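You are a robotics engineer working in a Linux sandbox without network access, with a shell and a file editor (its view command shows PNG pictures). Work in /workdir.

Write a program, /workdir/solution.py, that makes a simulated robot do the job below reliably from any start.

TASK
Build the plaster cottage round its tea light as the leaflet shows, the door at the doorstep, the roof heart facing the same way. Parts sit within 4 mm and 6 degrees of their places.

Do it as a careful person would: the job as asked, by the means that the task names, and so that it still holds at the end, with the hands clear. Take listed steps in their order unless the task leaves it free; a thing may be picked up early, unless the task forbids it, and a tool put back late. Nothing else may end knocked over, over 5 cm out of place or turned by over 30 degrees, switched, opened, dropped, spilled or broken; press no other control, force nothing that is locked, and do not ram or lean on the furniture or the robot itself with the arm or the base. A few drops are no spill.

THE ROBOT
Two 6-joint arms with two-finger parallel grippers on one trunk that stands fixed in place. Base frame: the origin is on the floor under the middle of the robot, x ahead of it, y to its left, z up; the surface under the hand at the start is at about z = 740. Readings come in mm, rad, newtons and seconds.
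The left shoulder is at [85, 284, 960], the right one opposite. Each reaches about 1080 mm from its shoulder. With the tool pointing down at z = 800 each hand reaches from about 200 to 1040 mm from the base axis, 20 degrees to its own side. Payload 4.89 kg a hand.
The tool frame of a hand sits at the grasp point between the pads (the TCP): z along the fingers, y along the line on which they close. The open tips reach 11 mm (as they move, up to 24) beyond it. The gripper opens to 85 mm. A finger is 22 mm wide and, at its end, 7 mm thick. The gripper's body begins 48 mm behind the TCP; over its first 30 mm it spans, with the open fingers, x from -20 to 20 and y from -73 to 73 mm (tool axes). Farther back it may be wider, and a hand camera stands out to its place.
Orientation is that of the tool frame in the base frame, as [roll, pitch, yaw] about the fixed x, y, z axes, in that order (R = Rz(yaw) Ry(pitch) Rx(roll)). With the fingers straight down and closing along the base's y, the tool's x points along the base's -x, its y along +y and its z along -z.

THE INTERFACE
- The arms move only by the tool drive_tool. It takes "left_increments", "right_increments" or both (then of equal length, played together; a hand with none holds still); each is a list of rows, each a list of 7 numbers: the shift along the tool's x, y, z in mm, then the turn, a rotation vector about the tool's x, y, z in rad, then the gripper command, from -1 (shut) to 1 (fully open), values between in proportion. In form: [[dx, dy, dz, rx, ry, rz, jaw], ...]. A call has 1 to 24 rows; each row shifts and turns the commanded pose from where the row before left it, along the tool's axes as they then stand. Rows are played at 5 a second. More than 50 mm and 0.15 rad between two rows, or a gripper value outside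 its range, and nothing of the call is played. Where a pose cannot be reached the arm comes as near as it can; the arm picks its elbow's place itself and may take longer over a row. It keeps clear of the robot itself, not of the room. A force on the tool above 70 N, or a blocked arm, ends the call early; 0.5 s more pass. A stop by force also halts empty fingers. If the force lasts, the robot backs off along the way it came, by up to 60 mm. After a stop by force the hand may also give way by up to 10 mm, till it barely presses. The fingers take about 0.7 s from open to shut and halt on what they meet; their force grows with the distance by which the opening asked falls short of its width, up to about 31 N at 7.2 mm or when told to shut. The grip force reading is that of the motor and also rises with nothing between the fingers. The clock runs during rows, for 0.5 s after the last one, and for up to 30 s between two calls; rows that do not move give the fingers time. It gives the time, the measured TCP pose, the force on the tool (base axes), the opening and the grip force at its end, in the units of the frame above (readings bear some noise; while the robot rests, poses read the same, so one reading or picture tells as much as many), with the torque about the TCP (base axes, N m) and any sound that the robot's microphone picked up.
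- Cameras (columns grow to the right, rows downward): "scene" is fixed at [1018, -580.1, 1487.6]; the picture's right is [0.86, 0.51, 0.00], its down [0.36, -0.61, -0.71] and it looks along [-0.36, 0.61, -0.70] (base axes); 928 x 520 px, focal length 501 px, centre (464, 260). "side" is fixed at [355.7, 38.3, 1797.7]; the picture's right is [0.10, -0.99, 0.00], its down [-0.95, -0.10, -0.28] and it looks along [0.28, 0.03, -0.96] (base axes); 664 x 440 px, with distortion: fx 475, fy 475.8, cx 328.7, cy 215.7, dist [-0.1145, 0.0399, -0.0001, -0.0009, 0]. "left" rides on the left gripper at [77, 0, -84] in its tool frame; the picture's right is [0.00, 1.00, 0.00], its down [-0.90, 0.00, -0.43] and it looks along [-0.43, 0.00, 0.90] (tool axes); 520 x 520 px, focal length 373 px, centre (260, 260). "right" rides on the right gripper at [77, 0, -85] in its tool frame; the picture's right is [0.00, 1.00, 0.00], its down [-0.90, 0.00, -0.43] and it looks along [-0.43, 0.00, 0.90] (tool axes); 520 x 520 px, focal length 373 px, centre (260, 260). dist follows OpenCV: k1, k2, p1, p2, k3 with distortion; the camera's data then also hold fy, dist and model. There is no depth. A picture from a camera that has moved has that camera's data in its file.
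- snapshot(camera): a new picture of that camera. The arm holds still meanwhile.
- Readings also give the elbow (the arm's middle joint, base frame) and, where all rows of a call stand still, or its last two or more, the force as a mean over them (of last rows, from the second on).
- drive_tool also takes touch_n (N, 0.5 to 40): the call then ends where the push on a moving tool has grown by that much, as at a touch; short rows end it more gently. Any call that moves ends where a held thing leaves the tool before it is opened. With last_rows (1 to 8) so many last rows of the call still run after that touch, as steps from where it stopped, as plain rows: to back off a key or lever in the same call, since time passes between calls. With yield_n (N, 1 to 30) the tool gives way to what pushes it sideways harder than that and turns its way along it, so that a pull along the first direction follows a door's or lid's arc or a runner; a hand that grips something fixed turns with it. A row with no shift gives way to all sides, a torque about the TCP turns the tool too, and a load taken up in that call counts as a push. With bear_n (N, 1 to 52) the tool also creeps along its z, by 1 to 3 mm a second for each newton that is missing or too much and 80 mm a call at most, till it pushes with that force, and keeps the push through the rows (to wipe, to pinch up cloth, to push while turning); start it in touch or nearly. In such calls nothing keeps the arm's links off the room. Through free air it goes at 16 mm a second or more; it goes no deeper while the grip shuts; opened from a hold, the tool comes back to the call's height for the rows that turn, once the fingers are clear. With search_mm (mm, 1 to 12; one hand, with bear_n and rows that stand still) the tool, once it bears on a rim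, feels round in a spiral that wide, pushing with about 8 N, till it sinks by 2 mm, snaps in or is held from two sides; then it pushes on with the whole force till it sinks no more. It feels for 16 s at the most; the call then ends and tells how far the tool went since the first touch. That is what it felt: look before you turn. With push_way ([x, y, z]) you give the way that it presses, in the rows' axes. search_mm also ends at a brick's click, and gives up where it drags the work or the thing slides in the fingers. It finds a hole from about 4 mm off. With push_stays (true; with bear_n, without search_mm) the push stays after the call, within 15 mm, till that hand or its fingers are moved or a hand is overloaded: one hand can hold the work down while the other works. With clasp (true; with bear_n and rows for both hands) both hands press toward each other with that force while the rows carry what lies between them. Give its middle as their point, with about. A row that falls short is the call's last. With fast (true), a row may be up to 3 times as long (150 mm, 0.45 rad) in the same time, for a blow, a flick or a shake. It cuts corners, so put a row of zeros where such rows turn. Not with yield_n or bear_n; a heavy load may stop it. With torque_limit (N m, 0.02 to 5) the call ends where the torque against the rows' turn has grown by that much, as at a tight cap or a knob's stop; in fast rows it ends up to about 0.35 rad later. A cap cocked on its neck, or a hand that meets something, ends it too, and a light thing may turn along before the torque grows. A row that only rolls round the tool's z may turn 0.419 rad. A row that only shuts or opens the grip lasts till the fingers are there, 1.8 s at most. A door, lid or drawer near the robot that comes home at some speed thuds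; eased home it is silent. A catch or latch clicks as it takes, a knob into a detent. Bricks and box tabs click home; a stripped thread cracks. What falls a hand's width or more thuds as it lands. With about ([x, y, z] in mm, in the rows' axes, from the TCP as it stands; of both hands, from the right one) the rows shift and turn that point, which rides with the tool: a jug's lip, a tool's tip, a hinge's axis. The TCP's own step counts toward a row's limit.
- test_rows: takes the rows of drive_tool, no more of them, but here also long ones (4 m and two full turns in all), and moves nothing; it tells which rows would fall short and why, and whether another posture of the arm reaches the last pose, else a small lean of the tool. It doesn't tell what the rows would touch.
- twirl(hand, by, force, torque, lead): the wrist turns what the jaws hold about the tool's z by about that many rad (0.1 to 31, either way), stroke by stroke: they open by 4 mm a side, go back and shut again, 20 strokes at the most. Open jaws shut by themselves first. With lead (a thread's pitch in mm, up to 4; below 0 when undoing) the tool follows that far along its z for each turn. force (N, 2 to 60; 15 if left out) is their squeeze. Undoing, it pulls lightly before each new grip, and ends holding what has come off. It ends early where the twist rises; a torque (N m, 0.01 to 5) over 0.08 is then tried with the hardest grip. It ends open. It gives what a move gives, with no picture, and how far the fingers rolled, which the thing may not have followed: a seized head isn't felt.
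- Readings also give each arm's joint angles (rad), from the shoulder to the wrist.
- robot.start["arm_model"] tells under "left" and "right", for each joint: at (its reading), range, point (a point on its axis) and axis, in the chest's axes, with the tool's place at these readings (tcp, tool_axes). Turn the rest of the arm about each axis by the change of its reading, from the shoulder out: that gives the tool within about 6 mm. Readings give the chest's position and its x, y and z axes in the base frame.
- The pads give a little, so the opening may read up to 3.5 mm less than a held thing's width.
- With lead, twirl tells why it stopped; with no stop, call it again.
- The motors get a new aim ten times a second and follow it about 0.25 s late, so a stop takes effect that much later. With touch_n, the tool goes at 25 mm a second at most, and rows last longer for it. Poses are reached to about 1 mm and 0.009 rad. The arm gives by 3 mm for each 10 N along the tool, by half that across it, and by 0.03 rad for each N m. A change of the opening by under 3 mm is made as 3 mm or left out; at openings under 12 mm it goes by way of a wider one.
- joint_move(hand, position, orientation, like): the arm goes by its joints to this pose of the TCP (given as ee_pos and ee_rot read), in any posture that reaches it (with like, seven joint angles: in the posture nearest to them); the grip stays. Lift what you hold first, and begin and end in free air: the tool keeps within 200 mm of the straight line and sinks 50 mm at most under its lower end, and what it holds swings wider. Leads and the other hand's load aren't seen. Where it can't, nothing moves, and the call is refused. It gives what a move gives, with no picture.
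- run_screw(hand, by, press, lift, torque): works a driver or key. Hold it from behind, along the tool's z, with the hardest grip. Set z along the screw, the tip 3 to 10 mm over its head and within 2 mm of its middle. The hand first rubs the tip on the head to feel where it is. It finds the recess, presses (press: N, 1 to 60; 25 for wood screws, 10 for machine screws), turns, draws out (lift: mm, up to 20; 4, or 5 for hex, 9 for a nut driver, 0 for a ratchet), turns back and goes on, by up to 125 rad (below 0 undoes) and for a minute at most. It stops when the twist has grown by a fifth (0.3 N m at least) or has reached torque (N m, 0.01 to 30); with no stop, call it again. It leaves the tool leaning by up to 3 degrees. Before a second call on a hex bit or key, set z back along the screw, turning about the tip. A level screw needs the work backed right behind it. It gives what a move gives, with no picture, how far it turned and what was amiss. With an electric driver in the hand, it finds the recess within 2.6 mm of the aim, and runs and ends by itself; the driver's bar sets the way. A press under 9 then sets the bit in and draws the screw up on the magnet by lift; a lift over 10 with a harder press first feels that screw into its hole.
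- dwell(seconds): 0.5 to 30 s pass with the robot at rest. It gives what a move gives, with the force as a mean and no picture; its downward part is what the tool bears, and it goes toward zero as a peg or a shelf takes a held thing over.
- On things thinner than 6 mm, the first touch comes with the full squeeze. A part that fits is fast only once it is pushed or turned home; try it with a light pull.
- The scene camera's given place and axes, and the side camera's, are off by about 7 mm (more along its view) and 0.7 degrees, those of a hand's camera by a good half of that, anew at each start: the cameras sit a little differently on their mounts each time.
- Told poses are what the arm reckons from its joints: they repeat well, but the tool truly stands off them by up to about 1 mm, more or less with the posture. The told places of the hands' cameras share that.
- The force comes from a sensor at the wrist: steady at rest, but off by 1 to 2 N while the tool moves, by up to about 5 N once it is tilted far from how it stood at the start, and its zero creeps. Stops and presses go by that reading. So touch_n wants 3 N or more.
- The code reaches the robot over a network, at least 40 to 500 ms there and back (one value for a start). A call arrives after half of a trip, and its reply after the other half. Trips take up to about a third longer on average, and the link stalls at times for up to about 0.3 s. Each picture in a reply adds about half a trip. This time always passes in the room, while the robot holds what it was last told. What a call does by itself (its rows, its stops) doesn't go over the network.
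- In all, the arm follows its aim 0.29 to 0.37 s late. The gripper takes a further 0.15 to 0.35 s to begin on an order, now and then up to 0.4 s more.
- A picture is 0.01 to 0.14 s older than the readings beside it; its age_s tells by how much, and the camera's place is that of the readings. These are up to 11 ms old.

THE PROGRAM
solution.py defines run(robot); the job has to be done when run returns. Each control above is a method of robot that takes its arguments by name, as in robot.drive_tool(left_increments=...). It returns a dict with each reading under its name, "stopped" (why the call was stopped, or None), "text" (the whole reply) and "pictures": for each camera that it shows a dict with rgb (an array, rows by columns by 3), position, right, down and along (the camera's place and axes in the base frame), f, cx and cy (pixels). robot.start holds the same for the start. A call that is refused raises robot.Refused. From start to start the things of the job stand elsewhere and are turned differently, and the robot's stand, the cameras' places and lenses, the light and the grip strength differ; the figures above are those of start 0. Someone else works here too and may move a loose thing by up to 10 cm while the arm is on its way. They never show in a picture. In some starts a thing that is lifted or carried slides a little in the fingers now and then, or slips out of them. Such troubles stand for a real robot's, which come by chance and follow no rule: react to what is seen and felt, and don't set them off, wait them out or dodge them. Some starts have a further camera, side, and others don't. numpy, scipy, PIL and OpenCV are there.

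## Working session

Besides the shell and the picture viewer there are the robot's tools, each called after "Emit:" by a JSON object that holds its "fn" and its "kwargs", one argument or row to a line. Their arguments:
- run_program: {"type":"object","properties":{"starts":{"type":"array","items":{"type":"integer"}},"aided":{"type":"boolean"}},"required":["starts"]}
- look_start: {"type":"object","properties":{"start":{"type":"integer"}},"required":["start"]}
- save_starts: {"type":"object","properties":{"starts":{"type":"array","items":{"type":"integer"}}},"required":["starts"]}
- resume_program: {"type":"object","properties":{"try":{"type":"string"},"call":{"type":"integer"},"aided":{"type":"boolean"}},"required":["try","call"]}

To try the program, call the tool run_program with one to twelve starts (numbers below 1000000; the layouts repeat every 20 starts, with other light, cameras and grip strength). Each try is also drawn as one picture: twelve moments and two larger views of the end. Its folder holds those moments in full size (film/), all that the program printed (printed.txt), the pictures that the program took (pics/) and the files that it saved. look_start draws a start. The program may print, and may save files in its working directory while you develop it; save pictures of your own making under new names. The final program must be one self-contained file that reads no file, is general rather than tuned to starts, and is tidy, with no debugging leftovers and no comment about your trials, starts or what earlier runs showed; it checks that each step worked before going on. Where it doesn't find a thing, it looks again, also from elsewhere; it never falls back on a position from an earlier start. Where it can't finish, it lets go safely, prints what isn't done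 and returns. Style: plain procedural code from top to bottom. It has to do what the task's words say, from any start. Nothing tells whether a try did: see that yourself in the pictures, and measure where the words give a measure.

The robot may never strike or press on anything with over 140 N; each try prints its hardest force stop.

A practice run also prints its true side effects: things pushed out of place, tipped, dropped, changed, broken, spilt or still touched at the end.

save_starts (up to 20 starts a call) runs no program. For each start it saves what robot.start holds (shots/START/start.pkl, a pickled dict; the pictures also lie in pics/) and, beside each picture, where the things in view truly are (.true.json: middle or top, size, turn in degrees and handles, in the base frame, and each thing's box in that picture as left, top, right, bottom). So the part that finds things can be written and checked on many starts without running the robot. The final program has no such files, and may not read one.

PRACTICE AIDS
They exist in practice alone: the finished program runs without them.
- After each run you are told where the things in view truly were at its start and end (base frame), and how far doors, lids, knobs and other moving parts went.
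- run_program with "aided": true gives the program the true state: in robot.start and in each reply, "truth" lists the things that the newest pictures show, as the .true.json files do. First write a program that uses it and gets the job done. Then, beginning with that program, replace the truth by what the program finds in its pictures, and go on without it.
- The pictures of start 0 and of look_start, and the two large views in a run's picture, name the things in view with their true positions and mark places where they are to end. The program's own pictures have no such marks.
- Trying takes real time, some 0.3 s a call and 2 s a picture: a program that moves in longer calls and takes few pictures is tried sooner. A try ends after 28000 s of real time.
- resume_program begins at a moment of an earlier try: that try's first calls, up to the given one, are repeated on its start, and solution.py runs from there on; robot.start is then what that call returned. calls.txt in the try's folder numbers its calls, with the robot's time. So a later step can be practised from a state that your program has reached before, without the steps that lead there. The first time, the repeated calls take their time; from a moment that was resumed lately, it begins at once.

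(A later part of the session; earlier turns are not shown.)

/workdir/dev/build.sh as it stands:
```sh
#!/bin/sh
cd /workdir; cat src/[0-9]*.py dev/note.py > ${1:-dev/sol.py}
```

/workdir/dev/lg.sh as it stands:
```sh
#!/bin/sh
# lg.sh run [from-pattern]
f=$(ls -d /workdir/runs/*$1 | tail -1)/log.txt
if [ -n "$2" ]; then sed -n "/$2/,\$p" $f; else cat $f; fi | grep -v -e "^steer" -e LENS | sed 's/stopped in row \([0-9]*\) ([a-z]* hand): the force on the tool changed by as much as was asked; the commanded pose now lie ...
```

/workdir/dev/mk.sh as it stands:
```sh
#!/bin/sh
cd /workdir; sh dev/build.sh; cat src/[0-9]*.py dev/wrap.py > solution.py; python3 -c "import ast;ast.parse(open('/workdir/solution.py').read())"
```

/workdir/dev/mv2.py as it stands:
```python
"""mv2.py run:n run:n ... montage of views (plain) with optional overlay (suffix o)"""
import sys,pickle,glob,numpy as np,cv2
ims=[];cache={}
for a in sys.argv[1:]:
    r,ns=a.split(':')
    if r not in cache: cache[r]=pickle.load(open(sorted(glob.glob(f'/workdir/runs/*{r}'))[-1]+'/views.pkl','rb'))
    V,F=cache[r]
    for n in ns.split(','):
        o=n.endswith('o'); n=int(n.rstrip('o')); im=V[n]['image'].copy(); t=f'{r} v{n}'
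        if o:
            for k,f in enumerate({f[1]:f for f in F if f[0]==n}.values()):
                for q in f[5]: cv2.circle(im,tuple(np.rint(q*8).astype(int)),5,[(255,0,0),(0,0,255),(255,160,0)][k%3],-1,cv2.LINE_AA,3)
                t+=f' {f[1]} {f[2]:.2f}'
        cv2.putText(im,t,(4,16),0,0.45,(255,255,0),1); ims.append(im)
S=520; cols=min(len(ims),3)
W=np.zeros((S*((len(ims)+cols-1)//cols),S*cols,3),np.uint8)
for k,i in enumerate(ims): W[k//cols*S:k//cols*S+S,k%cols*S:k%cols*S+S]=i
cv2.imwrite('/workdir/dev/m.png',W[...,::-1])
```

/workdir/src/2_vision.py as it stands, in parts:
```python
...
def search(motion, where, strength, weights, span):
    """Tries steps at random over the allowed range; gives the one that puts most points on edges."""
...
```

View /workdir/dev/m.png

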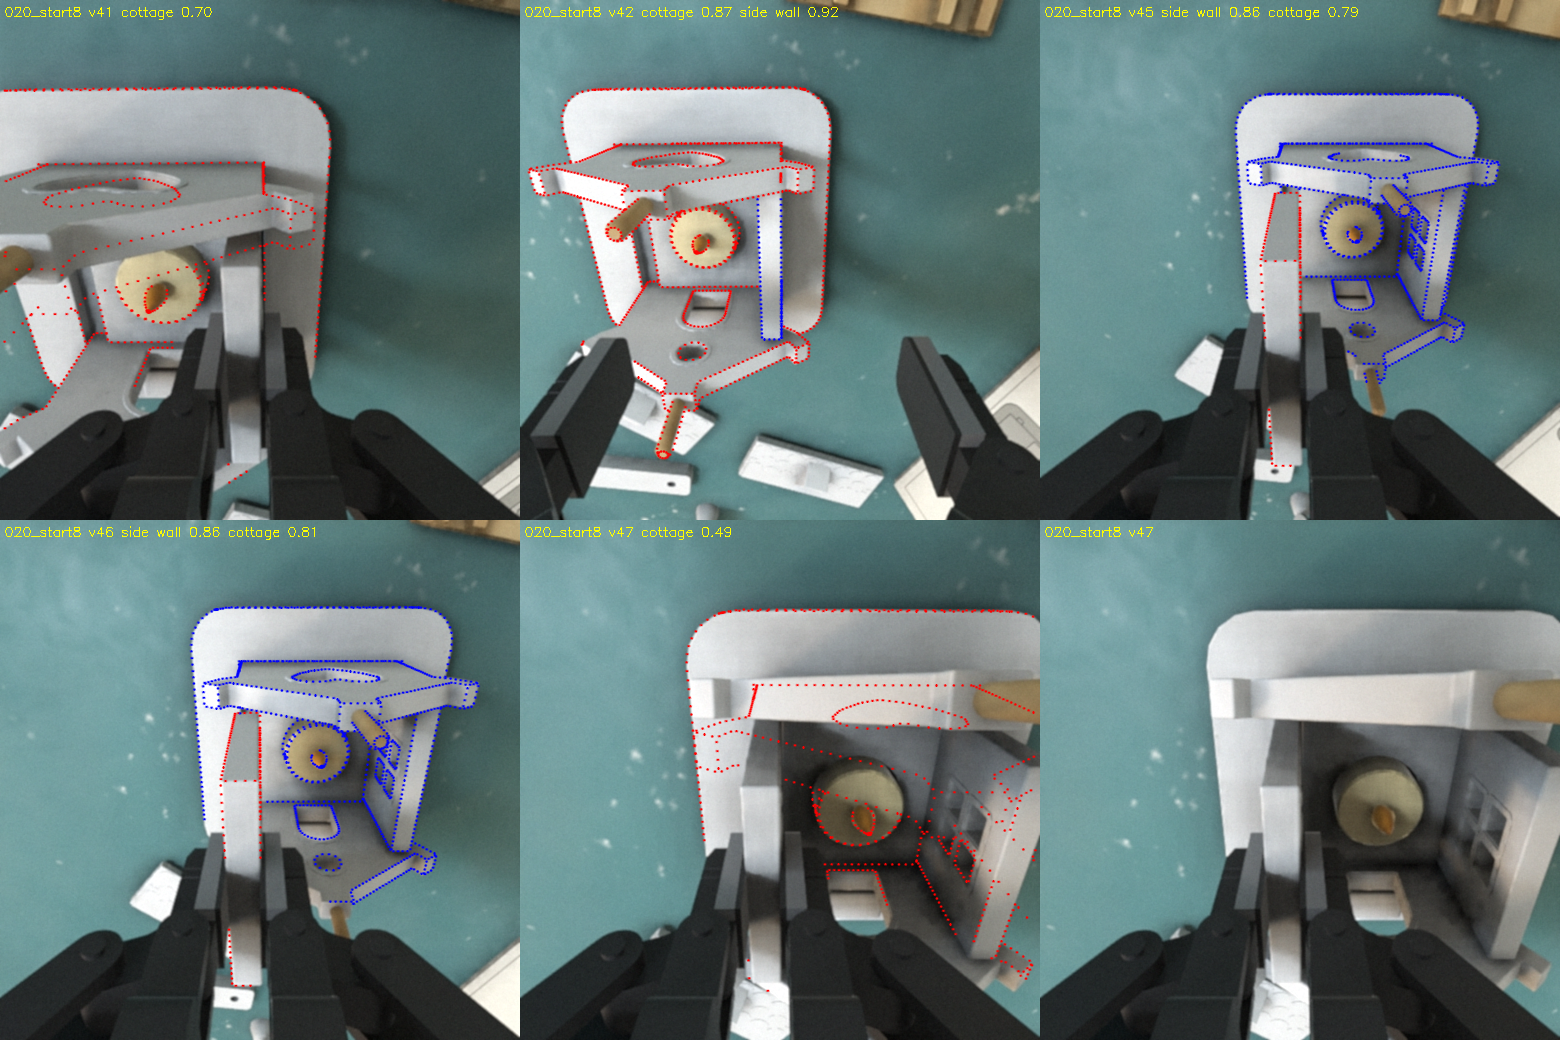

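```bash
cd /workdir; sh dev/mk.sh; cat > dev/st.py <<'EOF'
"""st.py run : one compact line per start"""
import sys,glob,re
for d in sorted(glob.glob(f'/workdir/runs/{sys.argv[1]}*'),key=lambda d:int(d.split('start')[-1])):
    out=[];cur=None
    for l in open(d+'/log.txt'):
        if l.startswith('====='): out.append('|'+''.join(w[0] for w in l.split()[1:-1])+':')
        elif l.startswith('lowered'):
            h=float(re.search(r'\) (\S+)',l).group(1)); out.append('.' if h<2 else f'({h:.0f})')
        elif 'SLID' in l:
            if not(out and out[-1].startswith('S')): v=l[l.index('[')+1:l.index(']')].split(); out.append(f'S[{float(v[0]):.0f},{float(v[2]):.0f},{float(v[4]):.0f}]')
        elif 'left the tool' in l: out.append('DROP')
        elif l.startswith('stock'): out.append(' survey ')
        elif l.startswith('missing') and '[]' not in l: out.append('miss'+l[7:].strip()[:40])
        elif l.startswith('!!'): out.append('!'+l[3:].strip()[:22]+'!')
        elif l.startswith('no way'): out.append('noway')
        elif l.startswith('pick') and float(re.search(r'(left|right) (\S+)',l).group(2))<0.75: out.append('P'+re.search(r'(left|right) (\S+)',l).group(2))
        elif l.startswith('Traceback'): out.append('CRASH')
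        elif l.startswith('end'): out.append(' t='+l.split()[1])
    print(d.split('start')[-1],''.join(out)[:int(sys.argv[2]) if len(sys.argv)>2 else 330])
EOF
python3 dev/st.py 020 200
```

```text
0 !LENS [-0.31  0.42 -0.1!!LENS [-2.05  1.35 -0.3!!LENS [-0.51 -0.41 -0.4!!LENS [-1.96 -0.82 -0.1!!LENS [-1.71 -0.58  0.2!!LENS [-0.13  0.38 -0.3!!LENS [-0.43 -0.3  -0.1!!LENS [ 0.11  1.02 -0.0!!LENS [-
1 !LENS [ 2.08  1.55  0.0!!LENS [-0.01  1.96 -0.0!!LENS [-0.48  1.35  0.1!!LENS [-0.1   0.57  0. !!LENS [ 1.3  -0.47  0.2!!LENS [ 1.43  1.5   0.0!!LENS [ 1.82  0.96  0.1!!LENS [ 0.55  1.43 -0.1!!LENS [ 
2 !LENS [ 2.35 -1.48 -0.4!!LENS [ 0.23 -0.48  0.1!!LENS [ 1.93  0.86 -0.1!!LENS [ 0.88  1.01 -0.2!!LENS [-0.36 -0.42  0.1!!LENS [ 0.42  0.18  0.0!!LENS [ 0.69 -1.4   0.1!!LENS [ 0.43  0.09  0.0!!LENS [ 
3 !LENS [ 0.72 -2.27  0.3!!LENS [ 0.37 -0.18  0.2!!LENS [ 1.97 -0.59  0.2!!LENS [ 1.5  -0.15  0.1!!LENS [-0.54 -0.3  -0.1!!LENS [ 0.57 -0.18  0.3!!LENS [-0.43 -1.13 -0.1!!LENS [ 0.57 -1.21  0.0!!LENS [-
4 !LENS [ 1.51  1.19 -0.0!!LENS [-0.42  1.91  0.2!!LENS [-0.53  1.    0.2!!LENS [-0.25  0.29  0.4!!LENS [ 1.03 -0.09  0.6!!LENS [-0.27  0.16  0.3!!LENS [ 0.8   1.14  0.0!!LENS [ 1.2   0.53  0.4!!LENS [ 
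5 !LENS [-1.77 -1.29 -0.1!!LENS [ 0.56  0.17  0.1!!LENS [ 0.54 -2.11  0.2!!LENS [ 0.99 -1.09  0.0!!LENS [-0.17  0.56  0.2!!LENS [ 0.16 -0.55 -0.4!!LENS [-1.44  0.39  0.0!!LENS [ 0.2  -0.22 -0.3!!LENS [-
8 !LENS [-0.46  0.07  0.1!!LENS [ 1.24 -2.08  0.0!!LENS [ 1.59 -0.01 -0.0!!LENS [ 1.07  0.38 -0.2!!LENS [-0.21 -0.38 -0.3!!LENS [ 0.54  0.35 -0.3!!LENS [-0.24 -1.21 -0.0!!LENS [ 0.52 -0.09  0.0!!LENS [ 
9 !LENS [ 0.88 -2.43 -0.0!!LENS [ 2.39 -0.22  0.0!!LENS [ 1.85  0.11 -0.0!!LENS [-0.5   0.11 -0.3!!LENS [ 0.85 -0.17 -0.0!!LENS [-0.71 -1.19 -0.3!!LENS [ 1.08 -1.53 -0.1!!LENS [ 0.37 -2.   -0.1!!LENS [ 
10 !LENS [ 2.23  0.88 -0.2!!LENS [-0.01  1.78  0.2!!LENS [-0.32  1.37 -0.0!!LENS [ 0.08  0.9   0.1!!LENS [ 1.54 -0.22 -0.5!!LENS [ 1.49  1.29 -0.2!!LENS [ 1.81  0.82 -0.1!!LENS [ 0.6   1.4   0.2!!LENS [ 
11 !LENS [ 0.03  0.51 -0.0!!LENS [-0.58 -2.35 -0.2!!LENS [ 0.03  0.6  -0.0!!LENS [ 1.53 -1.59 -0.2!!LENS [ 1.42 -0.49 -0.2!!LENS [-0.44  0.37  0.2!!LENS [ 0.33 -0.42 -0.2!!LENS [-1.41 -0.4  -0.2!!LENS [ 
12 !LENS [-0.19  0.45 -0.0!!LENS [ 2.05  0.62  0.5!!LENS [ 0.47  1.73  0.1!!LENS [-0.07  1.69 -0.0!!LENS [ 0.24 -0.13 -0.5!!LENS [ 0.05  0.71 -0.2!!LENS [ 1.53 -0.38  0.3!!LENS [ 1.78  0.96 -0.1!!LENS [ 
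13 !LENS [ 0.52  1.54  0.3!!LENS [-0.86  1.35  0.3!!LENS [-1.01  0.92  0.1!!LENS [ 0.37 -0.16 -0.1!!LENS [ 1.    0.06 -0.1!!LENS [ 0.44  1.05 -0.1!!LENS [ 0.95  0.62  0.2!!LENS [ 0.36  0.82  0.1!!LENS [ 
```

Emit:
{"fn": "run_program", "kwargs": {
  "starts": [6,14,15,16,17,18,19,8],
  "aided": true
}}

```text
start 6: the program ran to its end; ended at 623 s after 273 calls; force stops 0; side effects: none; picture: runs/021_start6/film.png
truly, at the start (base frame, mm): cottage base middle [769.0, 147.0, 752.0], turned -90.0 degrees; battery tea light middle [902.0, 106.0, 759.0], turned -145.0 degrees; cottage heart wall middle [775.0, 461.0, 810.0], turned -83.0 degrees; cottage door wall middle [791.0, 330.0, 810.0], turned -83.0 degrees; cottage side wall middle [705.0, 453.0, 780.0], turned -83.0 degrees; cottage side wall middle [722.0, 322.0, 780.0], turned -83.0 degrees; cottage roof slab middle [800.0, -45.0, 754.0], turned -77.0 degrees; cottage roof slab middle [962.0, -154.0, 754.0], turned -9.0 degrees; cottage ridge beam middle [669.0, -148.0, 746.0], turned -171.0 degrees; cottage chimney middle [638.0, 101.0, 756.0], turned 103.0 degrees; cottage roof heart middle [1010.0, -23.0, 764.0], turned 178.0 degrees; wall rack middle [748.0, 392.0, 749.0], turned -83.0 degrees; pink mould half middle [719.0, -317.0, 750.0], turned -87.0 degrees; blue mould half middle [819.0, -317.0, 749.0], turned -87.0 degrees
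truly, at the end (base frame, mm): cottage base middle [769.0, 147.0, 752.0], turned -90.0 degrees; battery tea light middle [768.0, 148.0, 771.0], turned -146.0 degrees; cottage heart wall middle [814.0, 147.0, 814.0], turned 90.0 degrees; cottage door wall middle [724.0, 148.0, 814.0], turned -90.0 degrees; cottage side wall middle [769.0, 108.0, 784.0], turned 180.0 degrees; cottage side wall middle [769.0, 187.0, 784.0], turned 0.0 degrees; cottage roof slab middle [769.0, 114.0, 838.0], turned -90.0 degrees; cottage roof slab middle [962.0, -154.0, 754.0], turned -9.0 degrees; cottage ridge beam middle [669.0, -148.0, 746.0], turned -171.0 degrees; cottage chimney middle [638.0, 101.0, 756.0], turned 103.0 degrees; cottage roof heart middle [1010.0, -23.0, 764.0], turned 178.0 degrees
Not done: second roof slab

start 14: the program ran to its end; ended at 686 s after 258 calls; force stops 0; side effects: none; picture: runs/021_start14/film.png
truly, at the start (base frame, mm): cottage base middle [579.0, 60.0, 752.0], turned -102.0 degrees; battery tea light middle [721.0, 39.0, 759.0], turned -90.0 degrees; cottage heart wall middle [711.0, 403.0, 810.0], turned -94.0 degrees; cottage door wall middle [701.0, 271.0, 810.0], turned -94.0 degrees; cottage side wall middle [641.0, 408.0, 780.0], turned -94.0 degrees; cottage side wall middle [631.0, 276.0, 780.0], turned -94.0 degrees; cottage roof slab middle [408.0, 65.0, 754.0], turned -167.0 degrees; cottage roof slab middle [551.0, -100.0, 754.0], turned 53.0 degrees; cottage ridge beam middle [466.0, -243.0, 746.0], turned -80.0 degrees; cottage chimney middle [770.0, -103.0, 756.0], turned -3.0 degrees; cottage roof heart middle [655.0, -151.0, 764.0], turned 91.0 degrees; wall rack middle [671.0, 340.0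, 749.0], turned -94.0 degrees; pink mould half middle [519.0, -367.0, 750.0], turned -87.0 degrees; blue mould half middle [619.0, -367.0, 749.0], turned -87.0 degrees; cottage leaflet middle [882.0, 142.0, 873.0], turned -90.0 degrees
truly, at the end (base frame, mm): cottage base middle [579.0, 60.0, 752.0], turned -102.0 degrees; battery tea light middle [579.0, 60.0, 771.0], turned -103.0 degrees; cottage heart wall middle [623.0, 51.0, 814.0], turned 78.0 degrees; cottage door wall middle [535.0, 70.0, 814.0], turned 78.0 degrees; cottage side wall middle [571.0, 21.0, 784.0], turned 167.0 degrees; cottage side wall middle [587.0, 99.0, 784.0], turned 168.0 degrees; cottage roof slab middle [572.0, 27.0, 838.0], turned -102.0 degrees; cottage roof slab middle [586.0, 94.0, 838.0], turned 78.0 degrees; cottage ridge beam middle [579.0, 60.0, 858.0], turned -102.0 degrees; cottage chimney middle [623.0, 51.0, 880.0], turned 10.0 degrees; cottage roof heart middle [535.0, 70.0, 888.0], turned 78.0 degrees; pink mould half middle [519.0, -367.0, 750.0], turned -87.0 degrees; clamp base middle [544.0, -573.0, 774.0], turned -90.0 degrees; blue mould half middle [619.0, -367.0, 749.0], turned -87.0 degrees

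start 15: the program ran to its end; ended at 525 s after 247 calls; force stops 0; side effects: none; picture: runs/021_start15/film.png
truly, at the start (base frame, mm): cottage base middle [670.0, 100.0, 752.0], turned 177.0 degrees; battery tea light middle [794.0, -151.0, 759.0], turned 109.0 degrees; cottage heart wall middle [600.0, 390.0, 810.0], turned -121.0 degrees; cottage door wall middle [532.0, 277.0, 810.0], turned -121.0 degrees; cottage side wall middle [540.0, 426.0, 780.0], turned -121.0 degrees; cottage side wall middle [472.0, 313.0, 780.0], turned -121.0 degrees; cottage roof slab middle [439.0, 26.0, 754.0], turned 60.0 degrees; cottage roof slab middle [473.0, 146.0, 754.0], turned 71.0 degrees; cottage ridge beam middle [629.0, -68.0, 746.0], turned -26.0 degrees; cottage chimney middle [739.0, -191.0, 756.0], turned -163.0 degrees; cottage roof heart middle [736.0, -270.0, 764.0], turned 127.0 degrees; wall rack middle [536.0, 352.0, 749.0], turned -121.0 degrees; pink mould half middle [519.0, -367.0, 750.0], turned -87.0 degrees; blue mould half middle [619.0, -367.0, 749.0], turned -87.0 degrees; cottage leaflet middle [878.0, 114.0, 873.0], turned -92.0 degrees
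truly, at the end (base frame, mm): cottage base middle [670.0, 100.0, 752.0], turned 177.0 degrees; battery tea light middle [670.0, 100.0, 771.0], turned 121.0 degrees; cottage heart wall middle [667.0, 56.0, 814.0], turned 177.0 degrees; cottage door wall middle [672.0, 146.0, 814.0], turned 177.0 degrees; cottage side wall middle [630.0, 102.0, 784.0], turned 87.0 degrees; cottage side wall middle [710.0, 99.0, 784.0], turned 87.0 degrees; cottage roof slab middle [636.0, 102.0, 838.0], turned 177.0 degrees; cottage roof slab middle [704.0, 99.0, 838.0], turned -3.0 degrees; cottage ridge beam middle [670.0, 100.0, 858.0], turned -3.0 degrees; cottage chimney middle [667.0, 56.0, 880.0], turned -151.0 degrees; cottage roof heart middle [672.0, 145.0, 888.0], turned 177.0 degrees; pink mould half middle [519.0, -367.0, 750.0], turned -87.0 degrees; wall rack middle [536.0, 352.0, 749.0], turned -121.0 degrees; clamp base middle [544.0, -573.0, 774.0], turned -90.0 degrees; blue mould half middle [619.0, -367.0, 749.0], turned -87.0 degrees

start 16: the program ran to its end; ended at 690 s after 303 calls; force stops 0; side effects: none; picture: runs/021_start16/film.png
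truly, at the start (base frame, mm): cottage base middle [588.0, 46.0, 752.0], turned 94.0 degrees; battery tea light middle [670.0, -141.0, 759.0], turned -27.0 degrees; cottage heart wall middle [724.0, 352.0, 810.0], turned -115.0 degrees; cottage door wall middle [668.0, 233.0, 810.0], turned -115.0 degrees; cottage side wall middle [661.0, 382.0, 780.0], turned -115.0 degrees; cottage side wall middle [605.0, 262.0, 780.0], turned -115.0 degrees; cottage roof slab middle [529.0, -80.0, 754.0], turned -95.0 degrees; cottage roof slab middle [441.0, -179.0, 754.0], turned 92.0 degrees; cottage ridge beam middle [577.0, -309.0, 746.0], turned -81.0 degrees; cottage chimney middle [839.0, -242.0, 756.0], turned 85.0 degrees; cottage roof heart middle [764.0, -176.0, 764.0], turned 7.0 degrees; wall rack middle [664.0, 307.0, 749.0], turned -115.0 degrees; blue mould half middle [619.0, -417.0, 749.0], turned -87.0 degrees; pink mould half middle [519.0, -417.0, 750.0], turned -87.0 degrees
truly, at the end (base frame, mm): cottage base middle [588.0, 46.0, 752.0], turned 94.0 degrees; battery tea light middle [588.0, 46.0, 771.0], turned -6.0 degrees; cottage heart wall middle [543.0, 43.0, 814.0], turned 94.0 degrees; cottage door wall middle [633.0, 50.0, 814.0], turned 94.0 degrees; cottage side wall middle [585.0, 86.0, 784.0], turned -175.0 degrees; cottage side wall middle [591.0, 6.0, 784.0], turned -175.0 degrees; cottage roof slab middle [590.0, 13.0, 838.0], turned -86.0 degrees; cottage roof slab middle [585.0, 81.0, 838.0], turned 94.0 degrees; cottage ridge beam middle [588.0, 46.0, 858.0], turned -86.0 degrees; cottage chimney middle [543.0, 43.0, 880.0], turned 120.0 degrees; cottage roof heart middle [632.0, 50.0, 888.0], turned 94.0 degrees; pink mould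 half middle [519.0, -417.0, 750.0], turned -87.0 degrees; blue mould half middle [619.0, -417.0, 749.0], turned -87.0 degrees

start 17: the program ran to its end; ended at 609 s after 282 calls; force stops 0; side effects: none; picture: runs/021_start17/film.png
truly, at the start (base frame, mm): cottage base middle [610.0, 45.0, 752.0], turned 16.0 degrees; battery tea light middle [873.0, -109.0, 759.0], turned 53.0 degrees; cottage heart wall middle [625.0, 390.0, 810.0], turned -80.0 degrees; cottage door wall middle [648.0, 260.0, 810.0], turned -80.0 degrees; cottage side wall middle [556.0, 377.0, 780.0], turned -80.0 degrees; cottage side wall middle [579.0, 247.0, 780.0], turned -80.0 degrees; cottage roof slab middle [513.0, -133.0, 754.0], turned -31.0 degrees; cottage roof slab middle [771.0, -21.0, 754.0], turned 179.0 degrees; cottage ridge beam middle [729.0, -133.0, 746.0], turned 84.0 degrees; cottage chimney middle [858.0, -291.0, 756.0], turned -178.0 degrees; cottage roof heart middle [719.0, -205.0, 764.0], turned 156.0 degrees; pink mould half middle [619.0, -367.0, 750.0], turned -87.0 degrees; blue mould half middle [719.0, -367.0, 749.0], turned -87.0 degrees; wall rack middle [602.0, 318.0, 749.0], turned -80.0 degrees
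truly, at the end (base frame, mm): cottage base middle [610.0, 45.0, 752.0], turned 16.0 degrees; battery tea light middle [610.0, 45.0, 771.0], turned 68.0 degrees; cottage heart wall middle [598.0, 89.0, 814.0], turned -164.0 degrees; cottage door wall middle [622.0, 2.0, 814.0], turned 16.0 degrees; cottage side wall middle [572.0, 35.0, 784.0], turned 106.0 degrees; cottage side wall middle [648.0, 56.0, 784.0], turned -74.0 degrees; cottage roof slab middle [643.0, 55.0, 838.0], turned 16.0 degrees; cottage roof slab middle [578.0, 35.0, 838.0], turned -164.0 degrees; cottage ridge beam middle [610.0, 46.0, 858.0], turned -164.0 degrees; cottage chimney middle [598.0, 90.0, 880.0], turned -148.0 degrees; cottage roof heart middle [622.0, 2.0, 888.0], turned -164.0 degrees; wall rack middle [602.0, 318.0, 749.0], turned -80.0 degrees; pink mould half middle [619.0, -367.0, 750.0], turned -87.0 degrees

start 18: the program ran to its end; ended at 1039 s after 512 calls; force stops 0; side effects: none; picture: runs/021_start18/film.png
truly, at the start (base frame, mm): cottage base middle [602.0, 51.0, 752.0], turned -89.0 degrees; battery tea light middle [727.0, -16.0, 759.0], turned -7.0 degrees; cottage heart wall middle [674.0, 362.0, 810.0], turned -74.0 degrees; cottage door wall middle [710.0, 235.0, 810.0], turned -74.0 degrees; cottage side wall middle [606.0, 343.0, 780.0], turned -74.0 degrees; cottage side wall middle [642.0, 216.0, 780.0], turned -74.0 degrees; cottage roof slab middle [599.0, -67.0, 754.0], turned 96.0 degrees; cottage roof slab middle [584.0, -192.0, 754.0], turned 94.0 degrees; cottage ridge beam middle [591.0, -281.0, 746.0], turned 70.0 degrees; cottage chimney middle [750.0, -79.0, 756.0], turned -153.0 degrees; cottage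 roof heart middle [872.0, -115.0, 764.0], turned 71.0 degrees; wall rack middle [658.0, 289.0, 749.0], turned -74.0 degrees; pink mould half middle [569.0, -417.0, 750.0], turned -87.0 degrees; blue mould half middle [669.0, -417.0, 749.0], turned -87.0 degrees; cottage leaflet middle [900.0, 185.0, 873.0], turned -84.0 degrees
truly, at the end (base frame, mm): cottage base middle [600.0, 51.0, 752.0], turned -89.0 degrees; battery tea light middle [600.0, 52.0, 771.0], turned -8.0 degrees; cottage heart wall middle [646.0, 52.0, 814.0], turned -89.0 degrees; cottage door wall middle [555.0, 51.0, 814.0], turned -89.0 degrees; cottage side wall middle [599.0, 92.0, 784.0], turned 1.0 degrees; cottage side wall middle [602.0, 11.0, 784.0], turned 0.0 degrees; cottage roof slab middle [600.0, 86.0, 838.0], turned 91.0 degrees; cottage roof slab middle [601.0, 18.0, 838.0], turned -89.0 degrees; cottage ridge beam middle [601.0, 52.0, 858.0], turned 91.0 degrees; cottage chimney middle [645.0, 53.0, 880.0], turned -138.0 degrees; cottage roof heart middle [555.0, 51.0, 888.0], turned 90.0 degrees; pink mould half middle [569.0, -417.0, 750.0], turned -87.0 degrees

start 19: the program ran to its end; ended at 606 s after 279 calls; force stops 0; side effects: none; picture: runs/021_start19/film.png
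truly, at the start (base frame, mm): cottage base middle [627.0, 23.0, 752.0], turned -3.0 degrees; battery tea light middle [845.0, -171.0, 759.0], turned -62.0 degrees; cottage heart wall middle [730.0, 371.0, 810.0], turned -97.0 degrees; cottage door wall middle [714.0, 240.0, 810.0], turned -97.0 degrees; cottage side wall middle [661.0, 379.0, 780.0], turned -97.0 degrees; cottage side wall middle [645.0, 248.0, 780.0], turned -97.0 degrees; cottage roof slab middle [711.0, -158.0, 754.0], turned 120.0 degrees; cottage roof slab middle [820.0, 164.0, 754.0], turned -162.0 degrees; cottage ridge beam middle [474.0, -135.0, 746.0], turned -112.0 degrees; cottage chimney middle [754.0, 8.0, 756.0], turned -110.0 degrees; cottage roof heart middle [711.0, -247.0, 764.0], turned -166.0 degrees; wall rack middle [688.0, 310.0, 749.0], turned -97.0 degrees; pink mould half middle [619.0, -417.0, 750.0], turned -87.0 degrees; blue mould half middle [719.0, -417.0, 749.0], turned -87.0 degrees
truly, at the end (base frame, mm): cottage base middle [627.0, 23.0, 752.0], turned -3.0 degrees; battery tea light middle [627.0, 23.0, 771.0], turned -49.0 degrees; cottage heart wall middle [629.0, 68.0, 814.0], turned 177.0 degrees; cottage door wall middle [625.0, -22.0, 814.0], turned 177.0 degrees; cottage side wall middle [666.0, 21.0, 784.0], turned 88.0 degrees; cottage side wall middle [587.0, 25.0, 784.0], turned 87.0 degrees; cottage roof slab middle [661.0, 22.0, 838.0], turned -3.0 degrees; cottage roof slab middle [593.0, 25.0, 838.0], turned 177.0 degrees; cottage ridge beam middle [627.0, 24.0, 858.0], turned -2.0 degrees; cottage chimney middle [629.0, 68.0, 880.0], turned -112.0 degrees; cottage roof heart middle [625.0, -22.0, 888.0], turned 177.0 degrees; pink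 mould half middle [619.0, -417.0, 750.0], turned -87.0 degrees

start 8: the program ran to its end; ended at 558 s after 260 calls; force stops 0; side effects: none; picture: runs/021_start8/film.png
truly, at the start (base frame, mm): cottage base middle [626.0, 25.0, 752.0], turned 29.0 degrees; battery tea light middle [765.0, -44.0, 759.0], turned 14.0 degrees; cottage heart wall middle [625.0, 365.0, 810.0], turned -70.0 degrees; cottage door wall middle [670.0, 241.0, 810.0], turned -70.0 degrees; cottage side wall middle [559.0, 342.0, 780.0], turned -70.0 degrees; cottage side wall middle [604.0, 217.0, 780.0], turned -70.0 degrees; cottage roof slab middle [807.0, -153.0, 754.0], turned 97.0 degrees; cottage roof slab middle [638.0, -149.0, 754.0], turned 81.0 degrees; cottage ridge beam middle [657.0, -239.0, 746.0], turned -70.0 degrees; cottage chimney middle [897.0, -277.0, 756.0], turned -34.0 degrees; cottage roof heart middle [752.0, -264.0, 764.0], turned -100.0 degrees; wall rack middle [614.0, 291.0, 749.0], turned -70.0 degrees; pink mould half middle [619.0, -417.0, 750.0], turned -87.0 degrees; blue mould half middle [719.0, -417.0, 749.0], turned -87.0 degrees; cottage leaflet middle [983.0, 78.0, 873.0], turned -90.0 degrees
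truly, at the end (base frame, mm): cottage base middle [626.0, 25.0, 752.0], turned 29.0 degrees; battery tea light middle [626.0, 25.0, 771.0], turned 28.0 degrees; cottage heart wall middle [604.0, 64.0, 814.0], turned 29.0 degrees; cottage door wall middle [648.0, -15.0, 814.0], turned 29.0 degrees; cottage side wall middle [591.0, 5.0, 784.0], turned -60.0 degrees; cottage side wall middle [661.0, 45.0, 784.0], turned -61.0 degrees; cottage roof slab middle [596.0, 8.0, 838.0], turned -151.0 degrees; cottage roof slab middle [655.0, 41.0, 838.0], turned 29.0 degrees; cottage ridge beam middle [626.0, 24.0, 858.0], turned -151.0 degrees; cottage chimney middle [604.0, 64.0, 880.0], turned 1.0 degrees; cottage roof heart middle [647.0, -15.0, 888.0], turned -151.0 degrees; pink mould half middle [619.0, -417.0, 750.0], turned -87.0 degrees; wall rack middle [614.0, 291.0, 749.0], turned -70.0 degrees
```

```bash
cd /workdir; python3 dev/st.py 021 420; python3 dev/st.py 020 3000 | sed 's/!LENS[^!]*!//g' | cut -c1-10 >/dev/null; for s in 0 4; do dev/lg.sh 020_start$s | grep -E -B3 "^stock" | cut -c1-130 | sed -n '5,9p'; done
```

```text
6  survey |tl:.|dw:.|hw:.|fsw:..|ssw:..|frs:.|srs: survey  survey  survey  t=622.6
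8  survey |tl:.|dw:.|hw:.|fsw:..|ssw:..|frs:.|srs:.|rb:.|rh:.|c:. t=558.0
14  survey |tl:.|dw:.|hw:.|fsw:..|ssw:..|frs:S[-1,-1,1].|srs:.|rb:.|rh:.|c:. t=686.3
15  survey |tl:.|dw:.|hw:.|fsw:..|ssw:..|frs:.|srs:.|rb:.|rh:S[1,1,1].|c:. t=525.2
16  survey |tl:.|dw:.|hw:.|fsw:..|ssw:..|frs: survey .|srs:.|rb:.|rh:.|c:. t=689.6
17  survey |tl:.|dw:.|hw:.|fsw:..|ssw:..|frs:.|srs:(9)(9)S[-0,-1,1].|rb:.|rh:.|c:. t=608.8
18  survey |tl:.|dw:.|hw:(7)S[-2,0,1](6)S[-0,1,0](8)S[-0,0,0](8)S[-0,0,0](7)S[-0,0,0](7)S[-0,0,0](7)S[-0,0,0](8)S[-1,0,1](8)S[-1,0,1].|fsw:S[-1,-6,-1].(10)(10)(11)(11)(11)(11)(11)(11)(11)(11)(11)(11)(11)(11)!insert failed 9.9 [596!S[4,-18,-3]. survey ..|ssw:S[1,-4,-1]..|frs:.|srs:.|rb:S[0,-3,0].|rh:S[-0,2,-1].|c:. t=1038.6
19  survey |tl:.|dw:.|hw:.|fsw:S[0,-6,-0]..|ssw:..|frs:.|srs:.|rb:.|rh:.|c:. t=605.8
--
v67 c254 pick chimney right 0.85 [-0.24 -0.71 0. 0. 0. -0.04]
gripped 20.5 0.1 [ 1.9 -0.6 0. ] [ -4.44 0. 42.68 0. -18. 0. ]
v68 c262 v69 c264 v70 c266 v71 c268 v72 c270 v73 c272 v74 c275 v75 c277 v76 c279 v77 c281 v78 c283 v79 c285 cottage 0.87 [ 0.56 0.
stock [('base', 833.0, 24.0, 0.63), ('leaflet', 1034.0, 65.0, 0.83), ('leaflet', 1034.0, -622.0, 0.79), ('rack', 752.0, 306.0, 0.9
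--
===== tea light 131.4
v20 c53 pick light right 0.01 [ 0.23 1.14 0. 0. 0. -0. ]
v21 c55 v22 c57 v23 c59 v24 c61 v25 c63 v26 c65 v27 c68 v28 c70 v29 c72 v30 c74 v31 c76 v32 c78 cottage 0.95 [ 0.02 -0.16 -0.12 0.
stock [('base', 664.0, 58.0, 0.57), ('leaflet', 956.0, 137.0, 0.84), ('leaflet', 985.0, -624.0, 0.79), ('rack', 611.0, 324.0, 0.74
```

```bash
cd /workdir; dev/lg.sh 020_start0 | grep -E "stopped|^stock" | tail -4 | cut -c1-160; grep -h "^stock" runs/020_start0/log.txt | grep -o "('chimney[^)]*)"; grep -h "^stock" runs/021_start16/log.txt | grep -o "('slab[^)]*)"; dev/lg.sh 021_start16 "=== first roof" | head -6 | cut -c1-150; echo; dev/lg.sh 021_start18 "=== heart" | grep -v "^stopped" | cut -c1-130 | head -24;  dev/lg.sh 021_start18 "=== first side" | grep -v "^stopped" | cut -c1-130 | head -16
```

```text
stopped left touch 19 [832.8 28.7 878.2] [ 0.7 -0.5 1.1]
stopped right touch 10 [831.2 -20.8 914.8] [ 1.9 -0.8 1.8]
stock [('base', 833.0, 24.0, 0.63), ('leaflet', 1034.0, 65.0, 0.83), ('leaflet', 1034.0, -622.0, 0.79), ('rack', 752.0, 306.0, 0.94), ('mould', 669.0, -417.0, 0
stopped right touch 9 [827.3 66.4 905.9] [ 1.6 -1. 1.3]
('chimney', 736.0, -273.0, 0.86)
('chimney', 827.0, -313.0, 0.86)
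('slab', 528.0, -81.0, 0.96)
('slab', 440.0, -178.0, 0.86)
('slab', 529.0, -81.0, 0.93)
('slab', 406.0, -225.0, 0.85)
===== first roof slab 385.0
v47 c175 pick slab right 0.98 [-0.48 -0.34 0. 0. 0. -0.22]
gripped 19.2 0.1 [0.5 1. 0.2] [ 1.88 0. 38.69 0. -9. 0. ]
v48 c183 v49 c185 v50 c187 v51 c189 v52 c191 v53 c193 v54 c196 v55 c198 v56 c200 v57 c202 v58 c204 v59 c206 cottage 0.93 [-0.19 -0.32 0.43 0. 0. -0.16
stock [('base', 588.0, 46.0, 0.59), ('leaflet', 883.0, 78.0, 0.81), ('leaflet', 883.0, -622.0, 0.8), ('rack', 664.0, 308.0, 0.94), ('mould', 618.0, -4
missing []

===== heart wall 235.4
v30 c91 pick heart wall left 0.99 [-0.22 -0.15 0. 0. 0. -0.02]
gripped 9.9 17.9 [0.5 0.1 0.7] [-11.68 0. 85.62 0. -9. 0. ]
v31 c96 held 0.99 0.99 [ 0.34 -0.07 0.05 -0.02 -0. 0.07] 9.9
v32 c99 held 0.84 0.87 [ 0.39 -0.06 0.06 -0.02 -0. 0.11] 9.9
cottage 0.94 [ 0.02 -0.2 0.22 0. 0. 0.03] 740.27
v33 c101 held 0.97 0.97 [ 0.4 -0.02 0.06 -0. -0. 0.13] 9.9
cottage 0.95 [-0.2 0.18 -0.09 0. 0. -0.11] 740.18
lowered (0, 0) 7.17 [ 0.2 -0.2 0.6] [-0.01 0.02 -0.01] [ 0.3 0.27 7.17 -0.49 -0.4 -0.29]
v34 c108 held 0.89 0.96 SLID [-1.6 0.03 0.24 -0.03 1.34 0.09] 9.9
cottage 0.93 [0.4 0.01 0.01 0. 0. 0.09] 740.19
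lowered (0, 0) 6.4 [0.4 0.9 0.9] [-0.03 0.03 0.01] [-0.68 0.19 6.4 0.06 0.08 0.09]
v35 c117 held 0.89 0.95 SLID [-0.4 -0.01 0.52 -0.06 0.46 0.05] 9.9
cottage 0.93 [-0.38 -0.15 -0.11 0. 0. -0.08] 740.09
lowered (0, 0.9) 7.56 [0.2 0.3 0.4] [0. 0.13 0. ] [0.54 0.74 7.56 0.14 0.35 0.14]
v36 c128 held 0.94 0.94 SLID [-0.34 -0.09 0.32 -0.11 0.47 0.02] 9.9
cottage 0.91 [ 0.02 -0.15 0.07 0. 0. 0. ] 740.16
lowered (0, -0.9) 8.29 [ 1. -0.3 1.1] [-0.06 0.08 -0.01] [-0.35 -1.18 8.29 0.09 0.36 -0.4 ]
v37 c132 held 0.95 0.95 SLID [-0.27 -0.14 0.33 -0.17 0.39 0.01] 9.9
cottage 0.93 [0.07 0.17 0.06 0. 0. 0.07] 740.21
lowered (0.9, 0) 6.81 [0.2 0.7 0.5] [-0.03 0.05 0.02] [ 0.66 0.48 6.81 -0.26 -0.06 0.09]
v38 c140 held 0.94 0.94 SLID [-0.16 -0.19 0.28 -0.22 0.33 0.01] 9.9
cottage 0.93 [ 0.09 -0.09 -0.05 0. 0. 0.02] 740.16
lowered (-0.9, 0) 7.22 [ 0.5 -0.9 0.4] [-0.05 0.03 -0.02] [-0.8 0.35 7.22 -0.02 0.33 0.02]
===== first side wall 390.8
v44 c189 pick side wall left 1.0 [0.43 0.2 0. 0. 0. 0.02]
gripped 9.9 18.3 [ 0. -0.2 0.4] [ -0. 0. 66.75 -0. -0. -180. ]
v45 c193 held 1.0 1.0 [ 0.03 -0.02 -0. -0. -0. -0.03] 9.9
v46 c196 held 0.4 0.6 SLID [-0.72 -0.22 -5.6 0.08 -0.56 -0.05] 9.9
cottage 0.91 [-0.16 0.01 0.13 0. 0. 0.02] 740.27
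v47 c198 held 0.58 0.64 SLID [ 2.6 -0.12 -6.78 0.19 -4.61 0.09] 9.9
cottage 0.92 [0.04 0.1 0.14 0. 0. 0.02] 740.41
lowered (0, 0) -3.54 [-0.5 0.2 0.1] [-0.05 -0.04 -0.02] [ 0.18 -0.08 61.46 0.4 0.72 -0.1 ]
v48 c206 cottage 0.73 [ 0.08 0.14 -0.49 0. 0. 0.05] 739.92
lowered (0, 0) 10.42 [2.1 0.3 0.8] [-0.05 -0.23 -0.02] [ 0.04 0.07 10.42 -0.3 0.2 0.03]
v49 c215 cottage 0.82 [-0.29 -0.55 0.05 0. 0. -0.4 ] 739.97
lowered (0, 0) 10.24 [1.7 0.4 0.9] [-0.05 -0.12 -0.01] [-0.03 0.01 10.24 0.22 -0.26 0.39]
v50 c221 cottage 0.77 [ 0.15 -0.44 0.06 0. 0. -0.1 ] 740.02
lowered (0, 0.9) 10.61 [ 0.4 -0.2 0.3] [-0.08 -0.02 0.01] [-0.31 -0.73 10.61 0.28 0.26 -0.15]
v51 c228 cottage 0.75 [ 0.05 -0.01 -0.11 0. 0. -0.2 ] 739.91
```

```bash
cd /workdir; dev/lg.sh 021_start18 "=== heart" | grep -E "^lowered|^inspect" | cut -c1-130 | sed -n '7,11p'; python3 dev/mv2.py 021_start18:32o,33o,34o,41o,46o,47o
```

```text
lowered (1, 1) 6.73 [ 0.2 0. -0.4] [0.03 0.03 0. ] [ 1.14 0.69 6.73 -0.13 -0.24 0.04]
lowered (-1, -1) 8.18 [ 0.6 -0.2 0. ] [-0.02 0. 0.01] [-0.99 -0.86 8.18 0.3 0.2 0.08]
lowered (1, -1) 7.71 [0.5 0.6 1. ] [-0.04 0.06 -0.01] [ 1.16 -0.48 7.71 0.4 -0.17 0.03]
lowered (-1, 1) 0.4 [ 0.3 -1.1 0.7] [ 0.04 -0.01 -0.01] [-0.48 0.7 0.4 0.05 -0.34 -0.08]
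inspect heart wall 0.93 [-0.42 0.47 0. 0. 0. 0.09]
```

View /workdir/dev/m.png

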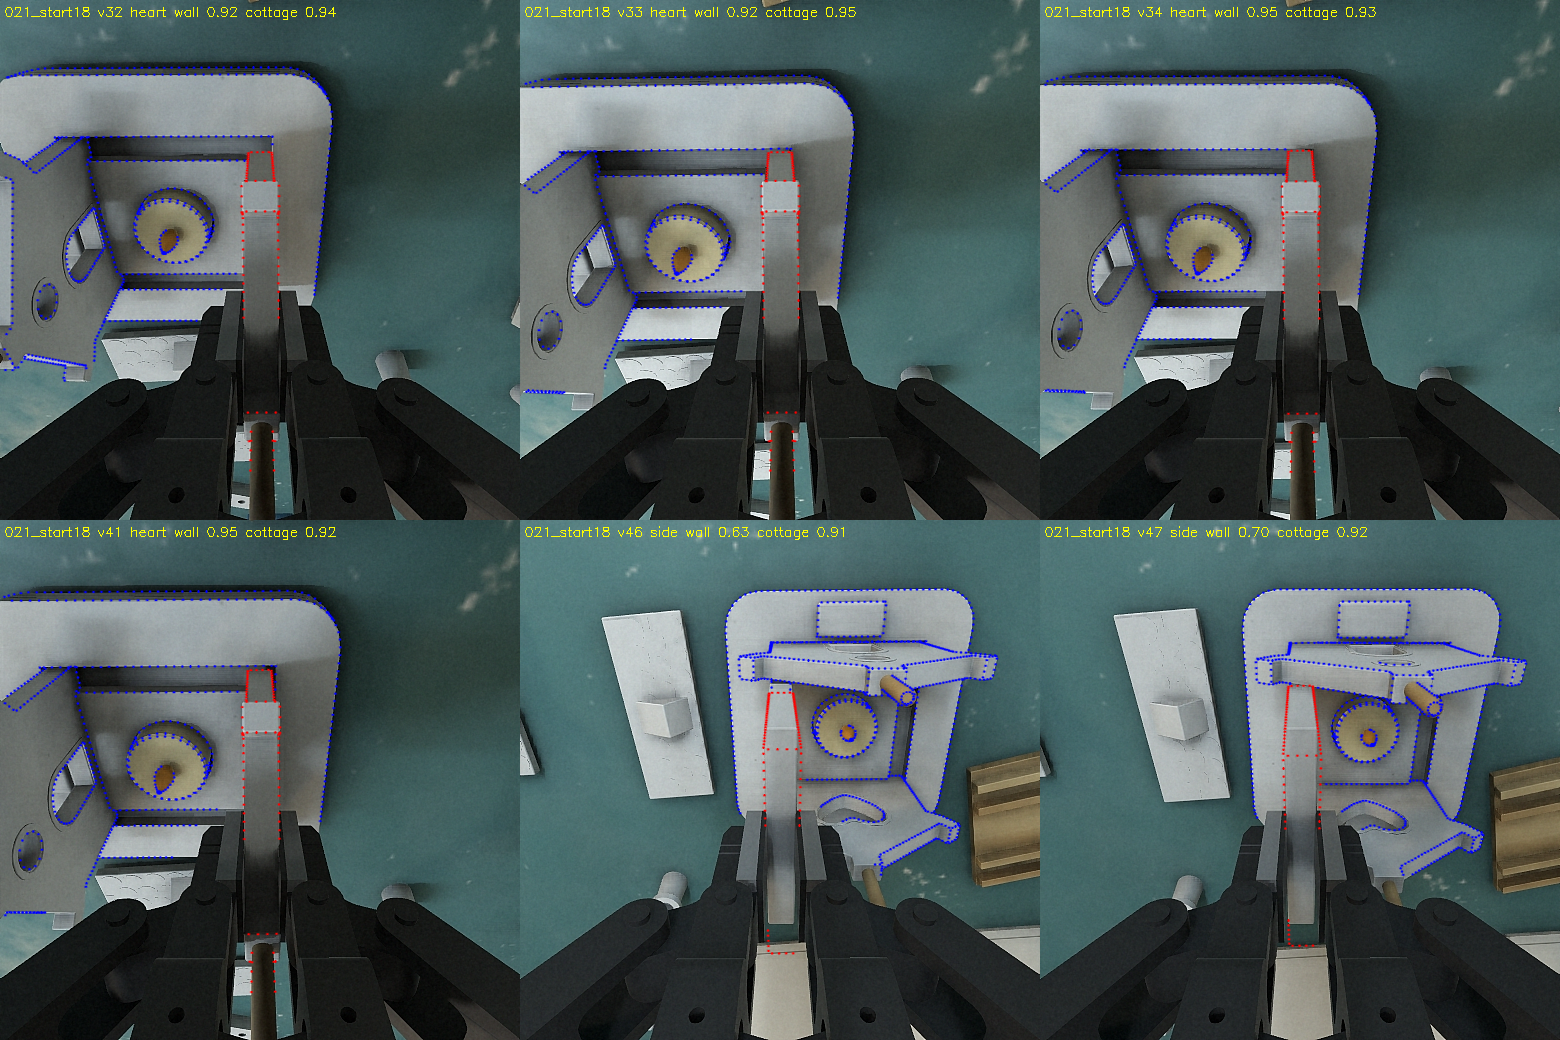

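```bash
cd /workdir; cat dev/tl.py | head -30; python3 - <<'EOF'
import glob,re,collections,numpy as np
S=collections.defaultdict(list)
for f in glob.glob('/workdir/runs/02[01]*/log.txt'):
    l=next(l for l in open(f) if l.startswith('stock'))
    for k,s in re.findall(r"\('([a-z ]+)', [^,]+, [^,]+, ([0-9.]+)\)",l): S[k].append(float(s))
for k,v in S.items(): print(k,len(v),np.sort(v)[:4],np.median(v))
P=collections.defaultdict(list)
for f in glob.glob('/workdir/runs/021*/log.txt'):
    for l in open(f):
        m=re.match(r'pick (.*) (left|right) (\S+)',l)
        if m: P['pick '+m.group(1)].append(float(m.group(3)))
        m=re.match(r'inspect (.*?) ([0-9.]+) ',l)
        if m: P['insp '+m.group(1).split()[-1]].append(float(m.group(2)))
for k,v in sorted(P.items()): print(k,np.sort(v)[:3],np.median(v))
EOF
dev/lg.sh 020_start12 "=== first roof" | grep -E "^lowered|^inspect" | head -5 | cut -c1-120; dev/lg.sh 021_start17 "=== second roof" | grep -E "^lowered|^inspect" | head -4 | cut -c1-120
```

```text
import sys,pickle,numpy as np,cv2,time
sys.path.insert(0,'/workdir/dev')
import sol
from sol import *
np.set_printoptions(precision=2,suppress=True,linewidth=200)
def P(pos,rot):
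    T=shift(*pos); T[:3,:3]=Rotation.from_euler('xyz',rot).as_matrix(); return T
def mkview(v):
    p=v['pic']; h=v['hand']; R=np.array([p['right'],p['down'],p['along']]).T
    C=shift(*p['position']); C[:3,:3]=Rotation.from_matrix(R).as_matrix()
    if 'r' in v: tools={k:P(v['r'][k+'_ee_pos'],v['r'][k+'_ee_rot']) for k in HANDS}; w=v['r'][h+'_gripper_width']
    else: tools={h:P(v['pos'],v['rot'])}; w=v['width']
    return dict(hand=h,camera=C,f=p['f'],centre=np.array([p['cx']-.5,p['cy']-.5]),image=p['rgb'].astype(np.float32),tool=tools[h],tools=tools,width=w,tag=v['tag'])
def load(f): return [mkview(v) for v in pickle.load(open(f,'rb'))]
def usecal():
    C=pickle.load(open('/workdir/dev/cal3.pkl','rb'))
    for h in HANDS: MOUNT[h]=twist(np.r_[C[h][:3],np.degrees(C[h][3:6])])
def show(view,items,others=(),size=640,half=None,allpts=False):
    """items: list of (shape,pose)"""
    pts=[]
    for sh,T in items:
        idx,w=visible_edges(sh,T,view,[o for o in others if o[1] is not T])
        pts.append((project(view,apply(inverse(camera_pose(view))@T,sh['points'][idx])),w))
    if half==0 or not len(pts) or not len(pts[0][0]): c=np.array([260,260.]); half=260
    else:
        lo,hi=pts[0][0].min(0),pts[0][0].max(0); c=(lo+hi)/2; half=half or (hi-lo).max()/2+12
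    s=size/2/half
    im=cv2.warpAffine(view['image'].astype(np.uint8),np.array([[s,0,size/2-c[0]*s],[0,s,size/2-c[1]*s]]),(size,size),flags=cv2.INTER_CUBIC)
    for p,w in pts:
        for q,k in zip((p-c)*s+size/2,w): cv2.circle(im,tuple(np.rint(q*8).astype(int)),10,(255,0,0) if k==1 else (0,0,255),-1,cv2.LINE_AA,3)
base 20 [0.43 0.45 0.45 0.47] 0.56
leaflet 40 [0.71 0.74 0.74 0.76] 0.81
rack 20 [0.62 0.64 0.66 0.67] 0.735
side wall 40 [0.88 0.89 0.89 0.89] 0.96
door wall 20 [0.87 0.87 0.88 0.89] 0.925
heart wall 20 [0.83 0.84 0.87 0.87] 0.93
heart 20 [0.88 0.89 0.89 0.9 ] 0.935
slab 40 [0.84 0.84 0.85 0.86] 0.91
beam 20 [0.83 0.85 0.85 0.86] 0.915
light 20 [0.87 0.89 0.89 0.9 ] 0.93
mould 40 [0.57 0.79 0.88 0.88] 0.93
chimney 20 [0.84 0.84 0.84 0.85] 0.87
insp beam [0.74 0.85 0.89] 0.9
insp chimney [0.74 0.76 0.78] 0.79
insp heart [0.78 0.82 0.85] 0.88
insp light [0.87 0.87 0.9 ] 0.9
insp slab [0.85 0.85 0.93] 0.98
insp wall [0.92 0.93 0.93] 0.97
pick beam [0.94 0.97 0.99] 1.0
pick chimney [0.87 0.87 0.88] 0.89
pick door wall [0.94 0.95 0.96] 0.98
pick heart [0.91 0.93 0.93] 0.98
pick heart wall [0.87 0.96 0.98] 0.98
pick light [0.9  0.91 0.91] 0.935
pick side wall [0.96 0.97 0.99] 1.0
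pick slab [0.87 0.87 0.91] 0.97
lowered (0, 0) 1.58 [0.1 1.6 0.2] [0.08 0.01 0.07] [-1.26 -0.01 1.04 0.1 0.23 -0.25]
inspect first roof slab 1.0 [-0.34 0.53 0. -0. -0. -0.29]
lowered (0, 0) 3.2 [0.9 1.3 1. ] [0.08 0.02 0.07] [-1.2 0.4 3.06 0.14 0.12 0.15]
inspect second roof slab 0.92 [ 0.38 -2.58 -0. -0. -0. -0.02]
lowered (0, 0) -0.67 [ 0.2 -0.3 0.8] [0.04 0.02 0.04] [-0.47 0.22 -0.67 -0. 0.09 0. ]
lowered (0, 0) 9.35 [-2.5 0.1 0.4] [-0.01 -0.18 -0.03] [-5.55 -0.49 7.53 -0.16 0.01 -0.08]
lowered (0, 0) 9.1 [-2.4 0.8 0.8] [-0.11 -0.16 -0.09] [-5.27 -0.54 7.42 -0.19 0.01 -0.08]
lowered (0, 0.9) 1.51 [-2.1 0.5 0.2] [-0.07 -0.13 -0.07] [-0.47 1. 1.52 -0.04 0.24 -0.14]
inspect second roof slab 0.99 [ 0.4 1.16 0. -0. 0. -0.24]
```

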